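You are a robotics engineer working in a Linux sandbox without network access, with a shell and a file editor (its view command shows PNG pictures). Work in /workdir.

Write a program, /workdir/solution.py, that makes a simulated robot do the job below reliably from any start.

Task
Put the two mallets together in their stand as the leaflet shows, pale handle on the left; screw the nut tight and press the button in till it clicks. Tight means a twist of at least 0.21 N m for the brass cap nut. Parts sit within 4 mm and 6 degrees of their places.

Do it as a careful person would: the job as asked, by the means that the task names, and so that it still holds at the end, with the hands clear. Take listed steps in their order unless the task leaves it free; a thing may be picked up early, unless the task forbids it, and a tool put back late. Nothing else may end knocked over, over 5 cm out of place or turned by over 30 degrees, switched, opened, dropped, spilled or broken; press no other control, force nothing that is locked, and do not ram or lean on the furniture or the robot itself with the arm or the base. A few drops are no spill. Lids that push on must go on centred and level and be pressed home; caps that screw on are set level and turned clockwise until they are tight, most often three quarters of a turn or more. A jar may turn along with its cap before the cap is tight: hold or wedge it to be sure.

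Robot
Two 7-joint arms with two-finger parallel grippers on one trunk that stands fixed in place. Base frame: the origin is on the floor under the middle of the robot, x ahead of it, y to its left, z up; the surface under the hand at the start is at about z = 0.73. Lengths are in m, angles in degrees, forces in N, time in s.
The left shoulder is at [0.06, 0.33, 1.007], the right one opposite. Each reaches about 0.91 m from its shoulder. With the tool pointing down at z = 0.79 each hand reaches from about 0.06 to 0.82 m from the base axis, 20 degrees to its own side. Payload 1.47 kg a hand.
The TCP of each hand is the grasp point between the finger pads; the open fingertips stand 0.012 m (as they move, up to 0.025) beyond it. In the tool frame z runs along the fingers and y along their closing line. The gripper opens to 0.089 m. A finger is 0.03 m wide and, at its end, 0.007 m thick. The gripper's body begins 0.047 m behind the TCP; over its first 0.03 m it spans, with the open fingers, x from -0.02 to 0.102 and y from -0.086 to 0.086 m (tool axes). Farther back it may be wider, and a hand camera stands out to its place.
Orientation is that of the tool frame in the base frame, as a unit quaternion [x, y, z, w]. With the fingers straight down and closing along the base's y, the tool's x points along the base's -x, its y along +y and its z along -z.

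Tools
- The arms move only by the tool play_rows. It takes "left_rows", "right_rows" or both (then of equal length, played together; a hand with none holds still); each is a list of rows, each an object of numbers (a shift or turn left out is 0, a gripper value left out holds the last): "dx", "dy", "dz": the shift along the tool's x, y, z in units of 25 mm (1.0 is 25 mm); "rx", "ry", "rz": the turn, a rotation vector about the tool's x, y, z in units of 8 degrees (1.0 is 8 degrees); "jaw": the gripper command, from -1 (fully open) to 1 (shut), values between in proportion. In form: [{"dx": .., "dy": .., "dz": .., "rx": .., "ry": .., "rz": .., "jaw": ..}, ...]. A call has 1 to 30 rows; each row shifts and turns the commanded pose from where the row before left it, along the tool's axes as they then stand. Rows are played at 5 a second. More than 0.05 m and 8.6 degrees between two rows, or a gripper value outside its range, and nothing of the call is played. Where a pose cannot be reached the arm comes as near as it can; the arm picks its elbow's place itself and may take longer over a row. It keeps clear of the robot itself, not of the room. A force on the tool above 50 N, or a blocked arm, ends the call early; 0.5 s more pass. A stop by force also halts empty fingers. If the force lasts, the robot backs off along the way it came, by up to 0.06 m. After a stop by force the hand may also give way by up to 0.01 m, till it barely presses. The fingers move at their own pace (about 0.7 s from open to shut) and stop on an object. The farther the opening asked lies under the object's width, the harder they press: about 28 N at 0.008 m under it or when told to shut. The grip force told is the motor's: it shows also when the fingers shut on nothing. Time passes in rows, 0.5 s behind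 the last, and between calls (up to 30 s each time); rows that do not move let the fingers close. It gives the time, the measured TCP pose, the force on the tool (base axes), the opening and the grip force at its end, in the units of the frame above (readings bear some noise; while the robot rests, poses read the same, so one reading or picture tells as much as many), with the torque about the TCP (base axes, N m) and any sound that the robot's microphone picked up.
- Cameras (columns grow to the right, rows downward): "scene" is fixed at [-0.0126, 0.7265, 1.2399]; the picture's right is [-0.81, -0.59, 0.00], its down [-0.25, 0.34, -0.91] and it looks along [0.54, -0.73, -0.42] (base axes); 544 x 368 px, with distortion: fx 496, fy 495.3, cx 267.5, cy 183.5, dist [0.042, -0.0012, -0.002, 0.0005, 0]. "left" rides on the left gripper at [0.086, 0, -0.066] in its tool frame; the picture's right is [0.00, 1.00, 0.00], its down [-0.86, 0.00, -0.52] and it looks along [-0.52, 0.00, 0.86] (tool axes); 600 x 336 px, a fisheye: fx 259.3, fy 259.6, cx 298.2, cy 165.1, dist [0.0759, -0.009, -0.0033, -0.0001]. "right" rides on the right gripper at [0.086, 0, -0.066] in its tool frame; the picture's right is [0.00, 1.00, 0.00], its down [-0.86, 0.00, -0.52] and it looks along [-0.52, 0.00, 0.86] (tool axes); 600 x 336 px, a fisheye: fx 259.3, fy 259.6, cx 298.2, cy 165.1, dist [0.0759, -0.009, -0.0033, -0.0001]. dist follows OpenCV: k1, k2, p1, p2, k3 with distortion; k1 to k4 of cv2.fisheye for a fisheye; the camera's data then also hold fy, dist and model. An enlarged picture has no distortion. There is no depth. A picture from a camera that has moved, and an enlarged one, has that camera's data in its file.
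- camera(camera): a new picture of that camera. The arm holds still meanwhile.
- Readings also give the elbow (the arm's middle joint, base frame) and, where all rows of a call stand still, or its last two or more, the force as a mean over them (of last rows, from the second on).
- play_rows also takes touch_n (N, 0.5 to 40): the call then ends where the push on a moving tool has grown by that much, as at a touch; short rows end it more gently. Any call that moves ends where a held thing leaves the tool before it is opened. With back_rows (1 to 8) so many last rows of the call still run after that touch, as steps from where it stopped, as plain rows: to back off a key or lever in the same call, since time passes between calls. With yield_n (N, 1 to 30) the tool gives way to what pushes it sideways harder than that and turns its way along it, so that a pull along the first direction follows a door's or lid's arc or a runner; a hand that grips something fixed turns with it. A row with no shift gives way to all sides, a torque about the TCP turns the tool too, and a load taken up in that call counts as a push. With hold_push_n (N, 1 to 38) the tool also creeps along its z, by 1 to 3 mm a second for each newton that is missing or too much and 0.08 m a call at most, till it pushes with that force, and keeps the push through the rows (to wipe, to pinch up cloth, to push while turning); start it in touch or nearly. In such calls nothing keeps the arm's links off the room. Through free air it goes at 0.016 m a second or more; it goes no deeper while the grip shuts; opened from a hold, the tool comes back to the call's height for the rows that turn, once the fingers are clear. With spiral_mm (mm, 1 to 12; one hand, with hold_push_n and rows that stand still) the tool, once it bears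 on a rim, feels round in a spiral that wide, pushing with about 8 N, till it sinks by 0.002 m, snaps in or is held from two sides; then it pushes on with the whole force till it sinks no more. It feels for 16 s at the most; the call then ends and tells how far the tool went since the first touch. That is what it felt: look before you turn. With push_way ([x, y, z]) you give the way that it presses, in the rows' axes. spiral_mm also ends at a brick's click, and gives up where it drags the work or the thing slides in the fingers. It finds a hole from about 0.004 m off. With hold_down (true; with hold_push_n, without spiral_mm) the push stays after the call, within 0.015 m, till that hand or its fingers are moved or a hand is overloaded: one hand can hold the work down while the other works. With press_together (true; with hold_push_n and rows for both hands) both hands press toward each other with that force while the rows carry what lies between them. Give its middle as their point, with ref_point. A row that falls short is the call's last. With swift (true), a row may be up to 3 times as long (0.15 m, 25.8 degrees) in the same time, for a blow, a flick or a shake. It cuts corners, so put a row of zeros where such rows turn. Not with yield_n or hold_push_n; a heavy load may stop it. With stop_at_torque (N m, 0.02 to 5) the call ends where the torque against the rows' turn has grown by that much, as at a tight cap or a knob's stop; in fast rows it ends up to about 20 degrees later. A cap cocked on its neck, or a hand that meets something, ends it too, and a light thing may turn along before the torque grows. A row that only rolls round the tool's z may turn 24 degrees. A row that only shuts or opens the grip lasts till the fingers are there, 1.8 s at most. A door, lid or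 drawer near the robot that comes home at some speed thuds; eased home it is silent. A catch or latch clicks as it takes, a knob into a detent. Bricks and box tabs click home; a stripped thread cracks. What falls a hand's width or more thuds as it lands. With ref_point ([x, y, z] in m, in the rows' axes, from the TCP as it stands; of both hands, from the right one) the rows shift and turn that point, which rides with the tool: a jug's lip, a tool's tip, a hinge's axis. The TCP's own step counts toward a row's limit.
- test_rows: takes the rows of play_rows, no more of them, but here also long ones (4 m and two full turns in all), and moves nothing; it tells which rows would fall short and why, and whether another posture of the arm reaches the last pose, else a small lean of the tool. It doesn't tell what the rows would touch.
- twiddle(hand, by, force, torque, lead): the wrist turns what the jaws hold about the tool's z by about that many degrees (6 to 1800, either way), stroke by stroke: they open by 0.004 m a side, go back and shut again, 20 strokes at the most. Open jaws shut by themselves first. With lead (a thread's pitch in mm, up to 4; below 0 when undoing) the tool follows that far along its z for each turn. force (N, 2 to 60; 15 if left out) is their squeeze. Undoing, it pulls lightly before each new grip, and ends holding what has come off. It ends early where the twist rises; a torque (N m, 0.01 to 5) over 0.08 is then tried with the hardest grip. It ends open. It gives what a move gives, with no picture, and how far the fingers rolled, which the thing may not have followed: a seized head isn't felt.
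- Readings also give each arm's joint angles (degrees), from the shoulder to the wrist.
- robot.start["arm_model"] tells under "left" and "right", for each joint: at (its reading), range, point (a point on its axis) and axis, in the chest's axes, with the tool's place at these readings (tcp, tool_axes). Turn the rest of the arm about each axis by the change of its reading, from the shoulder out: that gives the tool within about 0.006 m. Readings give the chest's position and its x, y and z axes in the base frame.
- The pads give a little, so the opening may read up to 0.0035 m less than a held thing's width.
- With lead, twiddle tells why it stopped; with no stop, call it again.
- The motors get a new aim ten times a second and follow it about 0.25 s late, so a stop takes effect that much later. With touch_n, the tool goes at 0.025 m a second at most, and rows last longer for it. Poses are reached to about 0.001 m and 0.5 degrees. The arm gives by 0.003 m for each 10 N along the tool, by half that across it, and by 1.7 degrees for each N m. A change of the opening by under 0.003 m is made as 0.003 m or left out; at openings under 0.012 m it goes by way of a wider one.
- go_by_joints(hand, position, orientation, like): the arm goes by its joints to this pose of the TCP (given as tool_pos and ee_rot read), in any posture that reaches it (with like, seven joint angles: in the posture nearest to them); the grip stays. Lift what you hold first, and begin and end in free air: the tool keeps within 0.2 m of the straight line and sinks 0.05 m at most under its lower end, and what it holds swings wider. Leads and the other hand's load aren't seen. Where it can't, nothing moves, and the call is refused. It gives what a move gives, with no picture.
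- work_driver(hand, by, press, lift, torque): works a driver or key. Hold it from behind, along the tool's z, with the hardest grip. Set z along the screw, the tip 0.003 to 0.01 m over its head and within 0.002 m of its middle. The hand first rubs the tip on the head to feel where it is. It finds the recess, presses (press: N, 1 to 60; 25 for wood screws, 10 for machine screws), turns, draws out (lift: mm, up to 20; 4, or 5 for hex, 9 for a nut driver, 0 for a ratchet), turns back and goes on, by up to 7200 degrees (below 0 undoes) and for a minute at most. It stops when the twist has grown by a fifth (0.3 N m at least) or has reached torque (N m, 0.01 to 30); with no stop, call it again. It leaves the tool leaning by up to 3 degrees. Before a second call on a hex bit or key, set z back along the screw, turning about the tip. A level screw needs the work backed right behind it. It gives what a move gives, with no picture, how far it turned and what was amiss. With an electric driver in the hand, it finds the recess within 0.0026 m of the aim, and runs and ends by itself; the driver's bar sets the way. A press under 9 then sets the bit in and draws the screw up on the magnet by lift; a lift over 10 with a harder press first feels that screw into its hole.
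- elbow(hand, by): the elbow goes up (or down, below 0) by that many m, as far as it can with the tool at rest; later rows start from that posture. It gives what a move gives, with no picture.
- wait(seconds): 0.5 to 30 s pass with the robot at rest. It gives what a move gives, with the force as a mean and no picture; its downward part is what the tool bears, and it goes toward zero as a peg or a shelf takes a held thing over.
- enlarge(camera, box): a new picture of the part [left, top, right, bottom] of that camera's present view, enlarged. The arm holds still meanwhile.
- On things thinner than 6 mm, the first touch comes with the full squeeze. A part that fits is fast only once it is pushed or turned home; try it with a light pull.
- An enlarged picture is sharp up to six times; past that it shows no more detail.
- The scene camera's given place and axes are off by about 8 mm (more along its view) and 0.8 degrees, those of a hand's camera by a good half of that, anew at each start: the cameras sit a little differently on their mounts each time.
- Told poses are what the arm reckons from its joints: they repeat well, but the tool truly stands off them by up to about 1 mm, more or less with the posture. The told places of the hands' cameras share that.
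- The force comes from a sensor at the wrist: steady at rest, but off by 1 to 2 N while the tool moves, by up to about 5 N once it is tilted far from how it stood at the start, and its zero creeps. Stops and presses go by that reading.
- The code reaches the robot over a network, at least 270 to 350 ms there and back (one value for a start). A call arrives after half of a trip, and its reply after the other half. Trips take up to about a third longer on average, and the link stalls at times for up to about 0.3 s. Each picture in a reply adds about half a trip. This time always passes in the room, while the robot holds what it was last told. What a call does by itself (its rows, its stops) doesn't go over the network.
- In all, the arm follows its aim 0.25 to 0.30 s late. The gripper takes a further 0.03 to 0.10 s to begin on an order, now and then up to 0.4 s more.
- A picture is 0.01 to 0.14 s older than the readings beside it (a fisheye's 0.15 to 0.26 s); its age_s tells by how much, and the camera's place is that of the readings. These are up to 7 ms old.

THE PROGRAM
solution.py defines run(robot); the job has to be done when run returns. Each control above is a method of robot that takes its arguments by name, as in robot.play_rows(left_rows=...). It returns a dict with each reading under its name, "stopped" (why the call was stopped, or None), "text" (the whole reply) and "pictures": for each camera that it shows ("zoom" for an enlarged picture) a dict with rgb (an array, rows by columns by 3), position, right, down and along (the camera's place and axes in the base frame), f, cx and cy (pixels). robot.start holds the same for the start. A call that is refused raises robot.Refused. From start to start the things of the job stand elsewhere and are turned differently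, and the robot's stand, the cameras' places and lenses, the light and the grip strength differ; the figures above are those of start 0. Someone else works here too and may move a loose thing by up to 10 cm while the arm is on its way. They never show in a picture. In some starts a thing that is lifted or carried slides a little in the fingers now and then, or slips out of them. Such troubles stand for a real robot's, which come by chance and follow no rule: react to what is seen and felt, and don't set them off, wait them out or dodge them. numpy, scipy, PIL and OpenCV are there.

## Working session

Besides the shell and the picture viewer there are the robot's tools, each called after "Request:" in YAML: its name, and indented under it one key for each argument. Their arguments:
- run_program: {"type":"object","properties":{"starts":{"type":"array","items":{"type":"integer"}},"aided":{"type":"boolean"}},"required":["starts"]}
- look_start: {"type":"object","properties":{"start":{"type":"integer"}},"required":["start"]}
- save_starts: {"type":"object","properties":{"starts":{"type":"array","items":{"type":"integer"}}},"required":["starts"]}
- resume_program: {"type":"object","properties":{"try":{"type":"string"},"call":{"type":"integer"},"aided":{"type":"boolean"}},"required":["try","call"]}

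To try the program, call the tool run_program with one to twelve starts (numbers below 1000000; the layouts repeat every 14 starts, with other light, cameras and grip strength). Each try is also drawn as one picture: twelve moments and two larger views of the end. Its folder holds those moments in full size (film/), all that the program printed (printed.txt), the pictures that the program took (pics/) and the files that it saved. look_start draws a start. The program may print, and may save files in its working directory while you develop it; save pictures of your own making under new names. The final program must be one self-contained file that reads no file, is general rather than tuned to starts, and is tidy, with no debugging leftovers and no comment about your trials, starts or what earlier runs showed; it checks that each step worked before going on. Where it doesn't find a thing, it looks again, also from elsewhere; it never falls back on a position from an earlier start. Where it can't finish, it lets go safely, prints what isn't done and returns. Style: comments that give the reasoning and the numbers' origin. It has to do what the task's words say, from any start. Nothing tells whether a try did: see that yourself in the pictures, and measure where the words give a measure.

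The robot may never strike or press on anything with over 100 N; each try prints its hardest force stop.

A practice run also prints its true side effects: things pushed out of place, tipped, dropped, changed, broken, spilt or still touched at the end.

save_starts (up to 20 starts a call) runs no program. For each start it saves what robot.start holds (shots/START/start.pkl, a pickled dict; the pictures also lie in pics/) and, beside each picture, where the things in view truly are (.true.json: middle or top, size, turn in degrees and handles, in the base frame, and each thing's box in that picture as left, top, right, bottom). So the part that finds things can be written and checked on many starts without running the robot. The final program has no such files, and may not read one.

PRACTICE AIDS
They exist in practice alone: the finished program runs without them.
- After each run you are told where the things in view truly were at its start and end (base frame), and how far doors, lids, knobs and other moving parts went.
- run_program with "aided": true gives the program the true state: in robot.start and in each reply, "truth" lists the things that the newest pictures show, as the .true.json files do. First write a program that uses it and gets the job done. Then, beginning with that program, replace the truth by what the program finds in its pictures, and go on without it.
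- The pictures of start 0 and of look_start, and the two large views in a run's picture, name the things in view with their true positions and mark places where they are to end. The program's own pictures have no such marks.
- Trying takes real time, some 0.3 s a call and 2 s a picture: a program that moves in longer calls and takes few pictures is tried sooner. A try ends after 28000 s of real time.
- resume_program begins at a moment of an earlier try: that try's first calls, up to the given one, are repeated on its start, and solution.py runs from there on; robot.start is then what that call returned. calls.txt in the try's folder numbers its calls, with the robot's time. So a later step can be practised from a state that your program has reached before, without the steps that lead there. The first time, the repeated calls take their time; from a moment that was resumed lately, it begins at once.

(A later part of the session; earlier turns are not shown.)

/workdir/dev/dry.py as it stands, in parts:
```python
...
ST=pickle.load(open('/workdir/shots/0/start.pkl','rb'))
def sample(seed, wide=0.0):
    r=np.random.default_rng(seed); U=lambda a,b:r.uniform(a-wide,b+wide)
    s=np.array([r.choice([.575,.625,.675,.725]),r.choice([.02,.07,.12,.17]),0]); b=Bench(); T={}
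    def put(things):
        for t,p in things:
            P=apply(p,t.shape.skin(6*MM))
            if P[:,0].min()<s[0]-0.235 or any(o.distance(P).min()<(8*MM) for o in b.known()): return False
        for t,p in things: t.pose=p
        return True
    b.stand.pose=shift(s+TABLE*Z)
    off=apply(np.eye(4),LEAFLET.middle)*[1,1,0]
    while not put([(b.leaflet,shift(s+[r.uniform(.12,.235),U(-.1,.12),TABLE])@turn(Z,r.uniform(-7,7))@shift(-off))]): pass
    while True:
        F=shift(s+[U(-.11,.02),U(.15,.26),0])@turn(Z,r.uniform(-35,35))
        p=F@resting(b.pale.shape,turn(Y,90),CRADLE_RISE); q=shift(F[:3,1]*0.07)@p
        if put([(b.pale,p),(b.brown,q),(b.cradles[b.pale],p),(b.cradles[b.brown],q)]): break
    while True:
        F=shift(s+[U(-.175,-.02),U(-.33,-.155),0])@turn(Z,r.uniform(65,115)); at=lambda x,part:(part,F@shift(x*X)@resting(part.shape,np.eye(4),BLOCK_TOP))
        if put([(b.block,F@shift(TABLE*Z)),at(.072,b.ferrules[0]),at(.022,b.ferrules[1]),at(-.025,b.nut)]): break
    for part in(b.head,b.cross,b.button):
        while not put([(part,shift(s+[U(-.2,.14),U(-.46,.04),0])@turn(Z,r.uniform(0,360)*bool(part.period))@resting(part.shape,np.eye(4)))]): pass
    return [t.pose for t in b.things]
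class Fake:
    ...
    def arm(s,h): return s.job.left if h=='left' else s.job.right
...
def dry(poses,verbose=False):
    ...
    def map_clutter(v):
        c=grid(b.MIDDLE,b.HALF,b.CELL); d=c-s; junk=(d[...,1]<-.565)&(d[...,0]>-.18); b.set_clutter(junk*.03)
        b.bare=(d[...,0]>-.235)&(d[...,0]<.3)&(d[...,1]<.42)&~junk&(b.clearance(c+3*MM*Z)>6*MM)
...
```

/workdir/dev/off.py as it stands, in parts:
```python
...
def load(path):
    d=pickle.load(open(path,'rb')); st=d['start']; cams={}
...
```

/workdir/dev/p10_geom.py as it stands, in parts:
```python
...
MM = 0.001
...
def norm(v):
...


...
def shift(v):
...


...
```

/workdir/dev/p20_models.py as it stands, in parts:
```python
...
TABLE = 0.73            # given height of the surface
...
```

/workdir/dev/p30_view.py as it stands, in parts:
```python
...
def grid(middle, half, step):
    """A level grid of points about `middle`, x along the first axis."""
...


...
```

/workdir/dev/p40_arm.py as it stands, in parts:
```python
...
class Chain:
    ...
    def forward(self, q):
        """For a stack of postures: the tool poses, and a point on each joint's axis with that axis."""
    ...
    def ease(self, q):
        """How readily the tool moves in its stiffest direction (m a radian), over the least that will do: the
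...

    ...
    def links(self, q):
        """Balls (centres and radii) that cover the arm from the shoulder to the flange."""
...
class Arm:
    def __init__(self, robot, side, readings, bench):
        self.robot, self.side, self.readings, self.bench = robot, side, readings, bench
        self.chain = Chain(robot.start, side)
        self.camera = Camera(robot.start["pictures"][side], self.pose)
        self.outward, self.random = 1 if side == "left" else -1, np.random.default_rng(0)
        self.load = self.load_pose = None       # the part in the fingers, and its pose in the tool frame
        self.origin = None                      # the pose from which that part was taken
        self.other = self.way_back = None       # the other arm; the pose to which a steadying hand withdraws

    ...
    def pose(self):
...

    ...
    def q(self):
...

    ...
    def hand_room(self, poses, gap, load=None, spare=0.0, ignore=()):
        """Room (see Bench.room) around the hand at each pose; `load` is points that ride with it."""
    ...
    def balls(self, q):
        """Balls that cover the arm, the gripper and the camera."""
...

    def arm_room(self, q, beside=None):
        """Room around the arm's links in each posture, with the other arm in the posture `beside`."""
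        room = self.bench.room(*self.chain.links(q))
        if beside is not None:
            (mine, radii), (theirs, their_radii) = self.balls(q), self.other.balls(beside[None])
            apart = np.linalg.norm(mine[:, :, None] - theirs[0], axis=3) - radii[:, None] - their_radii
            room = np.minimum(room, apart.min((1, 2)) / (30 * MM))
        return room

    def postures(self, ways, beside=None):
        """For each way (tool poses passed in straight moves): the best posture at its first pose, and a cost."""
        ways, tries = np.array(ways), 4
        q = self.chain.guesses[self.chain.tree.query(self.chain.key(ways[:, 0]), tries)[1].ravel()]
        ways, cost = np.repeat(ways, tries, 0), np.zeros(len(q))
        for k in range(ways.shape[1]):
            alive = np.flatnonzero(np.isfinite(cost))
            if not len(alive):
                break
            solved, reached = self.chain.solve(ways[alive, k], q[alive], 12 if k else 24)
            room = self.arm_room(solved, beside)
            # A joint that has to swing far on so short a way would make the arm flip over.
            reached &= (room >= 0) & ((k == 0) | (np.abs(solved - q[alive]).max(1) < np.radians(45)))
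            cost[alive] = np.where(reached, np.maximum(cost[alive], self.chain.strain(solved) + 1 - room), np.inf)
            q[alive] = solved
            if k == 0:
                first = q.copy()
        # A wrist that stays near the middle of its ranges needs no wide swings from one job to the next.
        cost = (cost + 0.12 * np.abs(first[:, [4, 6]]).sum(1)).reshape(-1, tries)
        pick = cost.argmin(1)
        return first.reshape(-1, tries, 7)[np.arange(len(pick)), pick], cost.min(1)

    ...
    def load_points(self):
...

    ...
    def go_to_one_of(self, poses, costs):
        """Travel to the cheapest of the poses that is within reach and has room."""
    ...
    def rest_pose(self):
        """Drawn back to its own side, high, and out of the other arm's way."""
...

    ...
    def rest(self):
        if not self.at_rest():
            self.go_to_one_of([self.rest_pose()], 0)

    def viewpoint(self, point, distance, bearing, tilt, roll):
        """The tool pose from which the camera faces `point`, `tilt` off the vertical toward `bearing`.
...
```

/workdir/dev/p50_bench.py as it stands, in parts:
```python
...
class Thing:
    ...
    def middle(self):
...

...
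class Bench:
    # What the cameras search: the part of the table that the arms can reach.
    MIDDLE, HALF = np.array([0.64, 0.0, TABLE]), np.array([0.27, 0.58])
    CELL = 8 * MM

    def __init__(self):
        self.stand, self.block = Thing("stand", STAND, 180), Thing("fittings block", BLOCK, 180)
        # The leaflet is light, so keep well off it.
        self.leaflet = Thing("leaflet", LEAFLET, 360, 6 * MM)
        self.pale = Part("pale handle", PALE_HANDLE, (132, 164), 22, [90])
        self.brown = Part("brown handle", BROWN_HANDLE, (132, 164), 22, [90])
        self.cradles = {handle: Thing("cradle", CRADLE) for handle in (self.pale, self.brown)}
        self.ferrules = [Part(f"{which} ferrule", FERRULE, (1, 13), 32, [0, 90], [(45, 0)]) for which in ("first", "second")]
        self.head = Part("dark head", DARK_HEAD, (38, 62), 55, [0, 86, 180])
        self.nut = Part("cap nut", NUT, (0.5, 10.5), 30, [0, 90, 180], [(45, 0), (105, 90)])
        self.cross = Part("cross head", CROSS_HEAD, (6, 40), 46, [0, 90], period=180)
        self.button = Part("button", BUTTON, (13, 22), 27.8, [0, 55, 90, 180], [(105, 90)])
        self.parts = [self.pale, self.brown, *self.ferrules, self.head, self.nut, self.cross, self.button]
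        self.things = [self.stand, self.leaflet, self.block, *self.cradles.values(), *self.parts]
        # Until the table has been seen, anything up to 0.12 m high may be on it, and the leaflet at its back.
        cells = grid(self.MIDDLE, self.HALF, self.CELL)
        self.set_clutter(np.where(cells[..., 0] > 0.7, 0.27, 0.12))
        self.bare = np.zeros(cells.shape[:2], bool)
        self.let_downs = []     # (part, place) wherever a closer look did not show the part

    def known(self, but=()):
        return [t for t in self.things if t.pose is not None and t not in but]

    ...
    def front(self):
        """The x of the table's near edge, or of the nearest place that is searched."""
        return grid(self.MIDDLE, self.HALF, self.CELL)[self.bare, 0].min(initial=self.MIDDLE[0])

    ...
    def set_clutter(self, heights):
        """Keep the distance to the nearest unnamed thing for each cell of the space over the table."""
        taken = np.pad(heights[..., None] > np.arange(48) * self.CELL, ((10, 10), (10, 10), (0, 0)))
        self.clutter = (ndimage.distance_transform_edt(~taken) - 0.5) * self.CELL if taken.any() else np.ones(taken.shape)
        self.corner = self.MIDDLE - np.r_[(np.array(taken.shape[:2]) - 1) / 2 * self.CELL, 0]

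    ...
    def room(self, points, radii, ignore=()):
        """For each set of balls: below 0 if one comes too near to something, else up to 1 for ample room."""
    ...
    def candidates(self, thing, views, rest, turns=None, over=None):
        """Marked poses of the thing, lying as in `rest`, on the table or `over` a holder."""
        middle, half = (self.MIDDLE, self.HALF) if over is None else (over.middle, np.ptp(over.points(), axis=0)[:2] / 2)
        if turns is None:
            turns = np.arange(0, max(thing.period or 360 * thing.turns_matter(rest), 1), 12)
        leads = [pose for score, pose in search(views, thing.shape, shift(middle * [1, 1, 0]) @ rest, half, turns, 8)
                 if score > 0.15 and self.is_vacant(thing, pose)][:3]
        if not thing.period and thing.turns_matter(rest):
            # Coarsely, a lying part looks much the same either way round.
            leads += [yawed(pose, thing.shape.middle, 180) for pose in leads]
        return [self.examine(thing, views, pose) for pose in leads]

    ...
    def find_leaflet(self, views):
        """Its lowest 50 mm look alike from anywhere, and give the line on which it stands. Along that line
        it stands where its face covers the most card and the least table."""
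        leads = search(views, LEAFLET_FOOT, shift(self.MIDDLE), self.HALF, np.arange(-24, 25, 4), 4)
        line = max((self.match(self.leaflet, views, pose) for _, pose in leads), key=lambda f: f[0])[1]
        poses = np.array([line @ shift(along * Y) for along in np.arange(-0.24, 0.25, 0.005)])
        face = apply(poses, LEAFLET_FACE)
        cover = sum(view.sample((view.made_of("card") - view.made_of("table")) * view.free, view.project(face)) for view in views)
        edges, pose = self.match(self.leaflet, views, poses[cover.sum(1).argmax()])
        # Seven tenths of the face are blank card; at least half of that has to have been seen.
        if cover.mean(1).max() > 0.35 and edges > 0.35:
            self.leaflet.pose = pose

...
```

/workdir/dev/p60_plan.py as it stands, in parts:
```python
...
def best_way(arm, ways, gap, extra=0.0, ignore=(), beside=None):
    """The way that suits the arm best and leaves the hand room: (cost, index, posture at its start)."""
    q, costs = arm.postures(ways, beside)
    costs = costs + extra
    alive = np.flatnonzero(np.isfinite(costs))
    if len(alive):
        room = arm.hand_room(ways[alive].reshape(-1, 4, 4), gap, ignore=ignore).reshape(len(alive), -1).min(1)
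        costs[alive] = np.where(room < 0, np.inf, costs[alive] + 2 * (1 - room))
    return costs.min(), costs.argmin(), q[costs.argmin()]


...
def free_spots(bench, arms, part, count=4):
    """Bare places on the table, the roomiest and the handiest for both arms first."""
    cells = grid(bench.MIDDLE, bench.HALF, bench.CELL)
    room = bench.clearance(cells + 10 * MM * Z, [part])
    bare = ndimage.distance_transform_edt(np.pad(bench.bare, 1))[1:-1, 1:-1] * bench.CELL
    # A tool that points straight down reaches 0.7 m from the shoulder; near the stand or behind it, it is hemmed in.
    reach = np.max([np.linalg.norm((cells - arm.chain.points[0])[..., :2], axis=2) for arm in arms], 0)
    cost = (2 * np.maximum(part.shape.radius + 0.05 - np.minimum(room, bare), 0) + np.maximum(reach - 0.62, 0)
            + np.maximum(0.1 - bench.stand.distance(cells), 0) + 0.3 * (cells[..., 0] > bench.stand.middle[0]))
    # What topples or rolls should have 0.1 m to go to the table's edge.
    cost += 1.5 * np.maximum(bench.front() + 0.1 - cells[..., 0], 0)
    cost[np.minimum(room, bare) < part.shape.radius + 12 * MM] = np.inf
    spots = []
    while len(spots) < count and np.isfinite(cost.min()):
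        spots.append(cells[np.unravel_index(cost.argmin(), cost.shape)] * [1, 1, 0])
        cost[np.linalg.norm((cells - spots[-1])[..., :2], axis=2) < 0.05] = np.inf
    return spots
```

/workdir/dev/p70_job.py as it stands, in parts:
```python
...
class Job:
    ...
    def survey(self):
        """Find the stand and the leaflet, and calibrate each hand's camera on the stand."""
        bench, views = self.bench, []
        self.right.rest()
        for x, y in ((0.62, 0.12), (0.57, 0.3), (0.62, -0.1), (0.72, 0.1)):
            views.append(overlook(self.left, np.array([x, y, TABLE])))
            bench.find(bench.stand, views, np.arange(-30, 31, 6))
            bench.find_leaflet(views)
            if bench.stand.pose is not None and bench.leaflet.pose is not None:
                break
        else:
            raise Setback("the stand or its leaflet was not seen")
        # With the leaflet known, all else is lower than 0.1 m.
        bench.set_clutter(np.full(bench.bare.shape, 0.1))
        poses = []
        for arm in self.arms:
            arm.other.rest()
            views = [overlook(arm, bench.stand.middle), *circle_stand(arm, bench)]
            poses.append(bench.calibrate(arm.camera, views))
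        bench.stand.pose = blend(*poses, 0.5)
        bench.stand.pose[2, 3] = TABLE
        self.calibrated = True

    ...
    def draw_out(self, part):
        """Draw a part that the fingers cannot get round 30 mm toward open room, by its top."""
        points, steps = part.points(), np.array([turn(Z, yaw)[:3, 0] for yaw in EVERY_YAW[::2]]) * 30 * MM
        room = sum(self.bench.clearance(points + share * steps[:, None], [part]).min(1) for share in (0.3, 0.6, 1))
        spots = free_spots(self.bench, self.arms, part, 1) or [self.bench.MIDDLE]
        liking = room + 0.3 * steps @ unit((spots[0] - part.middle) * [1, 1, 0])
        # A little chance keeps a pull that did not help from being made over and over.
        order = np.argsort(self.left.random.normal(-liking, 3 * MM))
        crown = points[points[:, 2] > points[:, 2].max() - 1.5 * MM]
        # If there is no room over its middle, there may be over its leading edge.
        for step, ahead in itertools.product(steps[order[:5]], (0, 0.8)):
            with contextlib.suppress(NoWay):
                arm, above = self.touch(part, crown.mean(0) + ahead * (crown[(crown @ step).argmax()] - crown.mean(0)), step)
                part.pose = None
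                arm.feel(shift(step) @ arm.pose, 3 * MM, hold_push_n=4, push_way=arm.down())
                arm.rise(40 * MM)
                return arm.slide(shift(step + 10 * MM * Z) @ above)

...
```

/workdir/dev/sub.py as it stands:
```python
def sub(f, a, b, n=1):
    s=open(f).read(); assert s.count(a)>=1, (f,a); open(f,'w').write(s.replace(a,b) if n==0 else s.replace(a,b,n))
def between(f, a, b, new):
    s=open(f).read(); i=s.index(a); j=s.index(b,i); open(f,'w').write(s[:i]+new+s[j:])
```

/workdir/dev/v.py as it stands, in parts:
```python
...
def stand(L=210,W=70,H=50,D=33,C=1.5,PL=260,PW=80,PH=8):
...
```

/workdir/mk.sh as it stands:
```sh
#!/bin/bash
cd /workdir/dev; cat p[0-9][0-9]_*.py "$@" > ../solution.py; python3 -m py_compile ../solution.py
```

```bash
cd /workdir/dev; rm -rf /tmp/dev_bak7; mkdir /tmp/dev_bak7; cp p*.py /tmp/dev_bak7; cat > /tmp/e.py <<'E'
from sub import *
f='p50_bench.py'
sub(f,'''    # What the cameras search: the part of the table that the arms can reach.
    MIDDLE, HALF = np.array([0.64, 0.0, TABLE]), np.array([0.27, 0.58])
    CELL = 8 * MM

    def __init__(self):
''','''    # What the cameras search: the part of the table that the arms can reach. Once the stand is found, this area is
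    # shifted along x to have it in its middle: the table's edge is 0.24 m before the stand, the wall 0.36 m behind.
    MIDDLE, HALF = np.array([0.64, 0.0, TABLE]), np.array([0.27, 0.58])
    CELL = 8 * MM

    def __init__(self):
        self.middle = self.MIDDLE.copy()
''')
sub(f,'grid(self.MIDDLE, self.HALF, self.CELL)','self.cells()',0)
sub(f,'''    def known(self, but=()):''','''    def cells(self):
        return grid(self.middle, self.HALF, self.CELL)

    def known(self, but=()):''')
sub(f,'min(initial=self.MIDDLE[0])','min(initial=self.middle[0])')
sub(f,'self.corner = self.MIDDLE -','self.corner = self.middle -')
sub(f,'(self.MIDDLE, self.HALF) if over','(self.middle, self.HALF) if over')
sub(f,'shift(self.MIDDLE), self.HALF','shift(self.middle), self.HALF')
sub('p60_plan.py','grid(bench.MIDDLE, bench.HALF, bench.CELL)','bench.cells()')
sub('p70_job.py','[self.bench.MIDDLE]','[self.bench.middle]')
sub('p70_job.py','''        # With the leaflet known, all else is lower than 0.1 m.
''','''        bench.middle[0] = bench.stand.middle[0]
        # With the leaflet known, all else is lower than 0.1 m.
''')
sub('dry.py','c=grid(b.MIDDLE,b.HALF,b.CELL)','c=b.cells()')
sub('dry.py',"s=np.array([r.choice([.575,.625,.675,.725]),r.choice([.02,.07,.12,.17]),0]);","s=np.array([r.choice([.575,.625,.675,.725]),r.choice([.02,.07,.12,.17]),0]); s=s if seed<1000 else np.r_[EXT[seed%len(EXT)],0];")
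sub('dry.py',"def sample(","EXT=[(.525,.07),(.525,.17),(.625,-.03),(.625,.22),(.575,-.03),(.575,.22),(.525,.02),(.725,.22),(.675,.22),(.525,.12),(.575,-.08)]\ndef sample(")
E
PYTHONPATH=. python3 /tmp/e.py; grep -n "MIDDLE\|\.middle\[0\]" p*.py; (OMP_NUM_THREADS=1 nohup python3 dry.py 1001 1023 > /tmp/dryB.txt 2>&1 &); sleep 550; cut -c1-250 /tmp/dryA.txt /tmp/dryB.txt
```

```text
p50_bench.py:73:    MIDDLE, HALF = np.array([0.64, 0.0, TABLE]), np.array([0.27, 0.58])
p50_bench.py:77:        self.middle = self.MIDDLE.copy()
p50_bench.py:110:        return self.cells()[self.bare, 0].min(initial=self.middle[0])
p50_bench.py:133:        at_stand = points - (self.MIDDLE - 0.07 * X + 0.17 * Y if self.stand.pose is None else self.stand.pose[:3, 3])
p50_bench.py:309:    pixels = view.project(grid(Bench.MIDDLE, Bench.HALF, 4 * MM)).reshape(-1, 2)
p60_plan.py:172:            + np.maximum(0.1 - bench.stand.distance(cells), 0) + 0.3 * (cells[..., 0] > bench.stand.middle[0]))
p70_job.py:84:        bench.middle[0] = bench.stand.middle[0]
3 FAIL [0.725 0.02 ] 166 189s 1.3 1.2 3.6 2.6 0.5 drew cap nut True Setback: no arm could take the cap nut as it lay. Setback: no arm could take the cap nut as it lay. Setback: no arm could take the cap nut as it lay. Setback: no arm could take the c
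4 OK  [0.675 0.17 ] 177 51s 1.6 1.6 3.6 2.2 0.8 1.9 2.9 1.9
5 OK  [0.675 0.17 ] 178 48s 1.6 1.6 3.6 2.4 0.4 4.1 3.1 2.5
6 OK  [0.625 0.12 ] 171 62s 1.6 1.6 3.6 2.2 0.3 1.9 2.5 2.2
7 OK  [0.725 0.12 ] 192 64s 1.5 1.5 3.7 2.7 1.3 1.8 moved cap nut 4.6 3.8 2.5
8 OK  [0.675 0.07 ] 191 69s 1.6 1.5 3.6 2.4 0.3 1.8 moved cap nut 2.1 2.3 3.8
9 OK  [0.625 0.17 ] 188 73s 1.6 1.6 3.5 2.4 0.3 1.8 moved cap nut 1.8 2.9 2.3
10 OK  [0.725 0.17 ] 194 77s 3.5 moved cross head 2.0 1.8 4.9 2.4 0.4 4.6 4.2 2.4
11 OK  [0.575 0.02 ] 166 61s 1.6 1.6 3.6 2.1 0.4 1.9 2.4 1.6
12 OK  [0.675 0.07 ] 177 59s 1.6 1.4 3.5 2.3 2.4 2.1 2.4 2.3
13 OK  [0.725 0.17 ] 194 70s 6.8 moved cross head 1.5 1.4 3.8 2.4 1.5 3.5 4.0 2.9
14 OK  [0.575 0.17 ] 177 55s 1.6 1.6 3.6 2.0 0.3 1.8 2.4 2.1
15 OK  [0.725 0.12 ] 187 56s 1.5 1.4 3.6 2.8 1.3 1.9 moved cap nut 4.6 3.6 3.2
16 OK  [0.675 0.12 ] 185 64s 1.6 1.6 3.5 2.3 1.2 2.1 4.1 2.6
17 OK  [0.675 0.17 ] 175 58s 1.6 1.6 3.6 2.3 0.4 1.9 3.1 2.5
1001 OK  [0.525 0.07 ] 174 101s 1.6 3.0 3.8 2.1 0.3 1.8 2.3 1.6
1002 OK  [0.525 0.17 ] 181 77s 1.6 1.6 3.7 2.1 0.4 1.8 3.0 1.6
1003 OK  [ 0.625 -0.03 ] 176 57s 1.6 1.4 3.5 2.2 0.7 3.1 2.4 1.6
1004 OK  [0.625 0.22 ] 216 104s 2.4 moved cross head 1.6 1.7 3.6 2.0 0.5 1.9 Setback: the right arm finds no free way. Setback: the right arm finds no free way. 2.8 1.6
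1005 OK  [ 0.575 -0.03 ] 172 112s 1.6 1.6 3.8 2.1 0.3 2.0 2.3 1.6
1006 OK  [0.575 0.22 ] 172 83s 1.6 1.6 3.6 2.1 1.0 1.8 2.5 1.7
```

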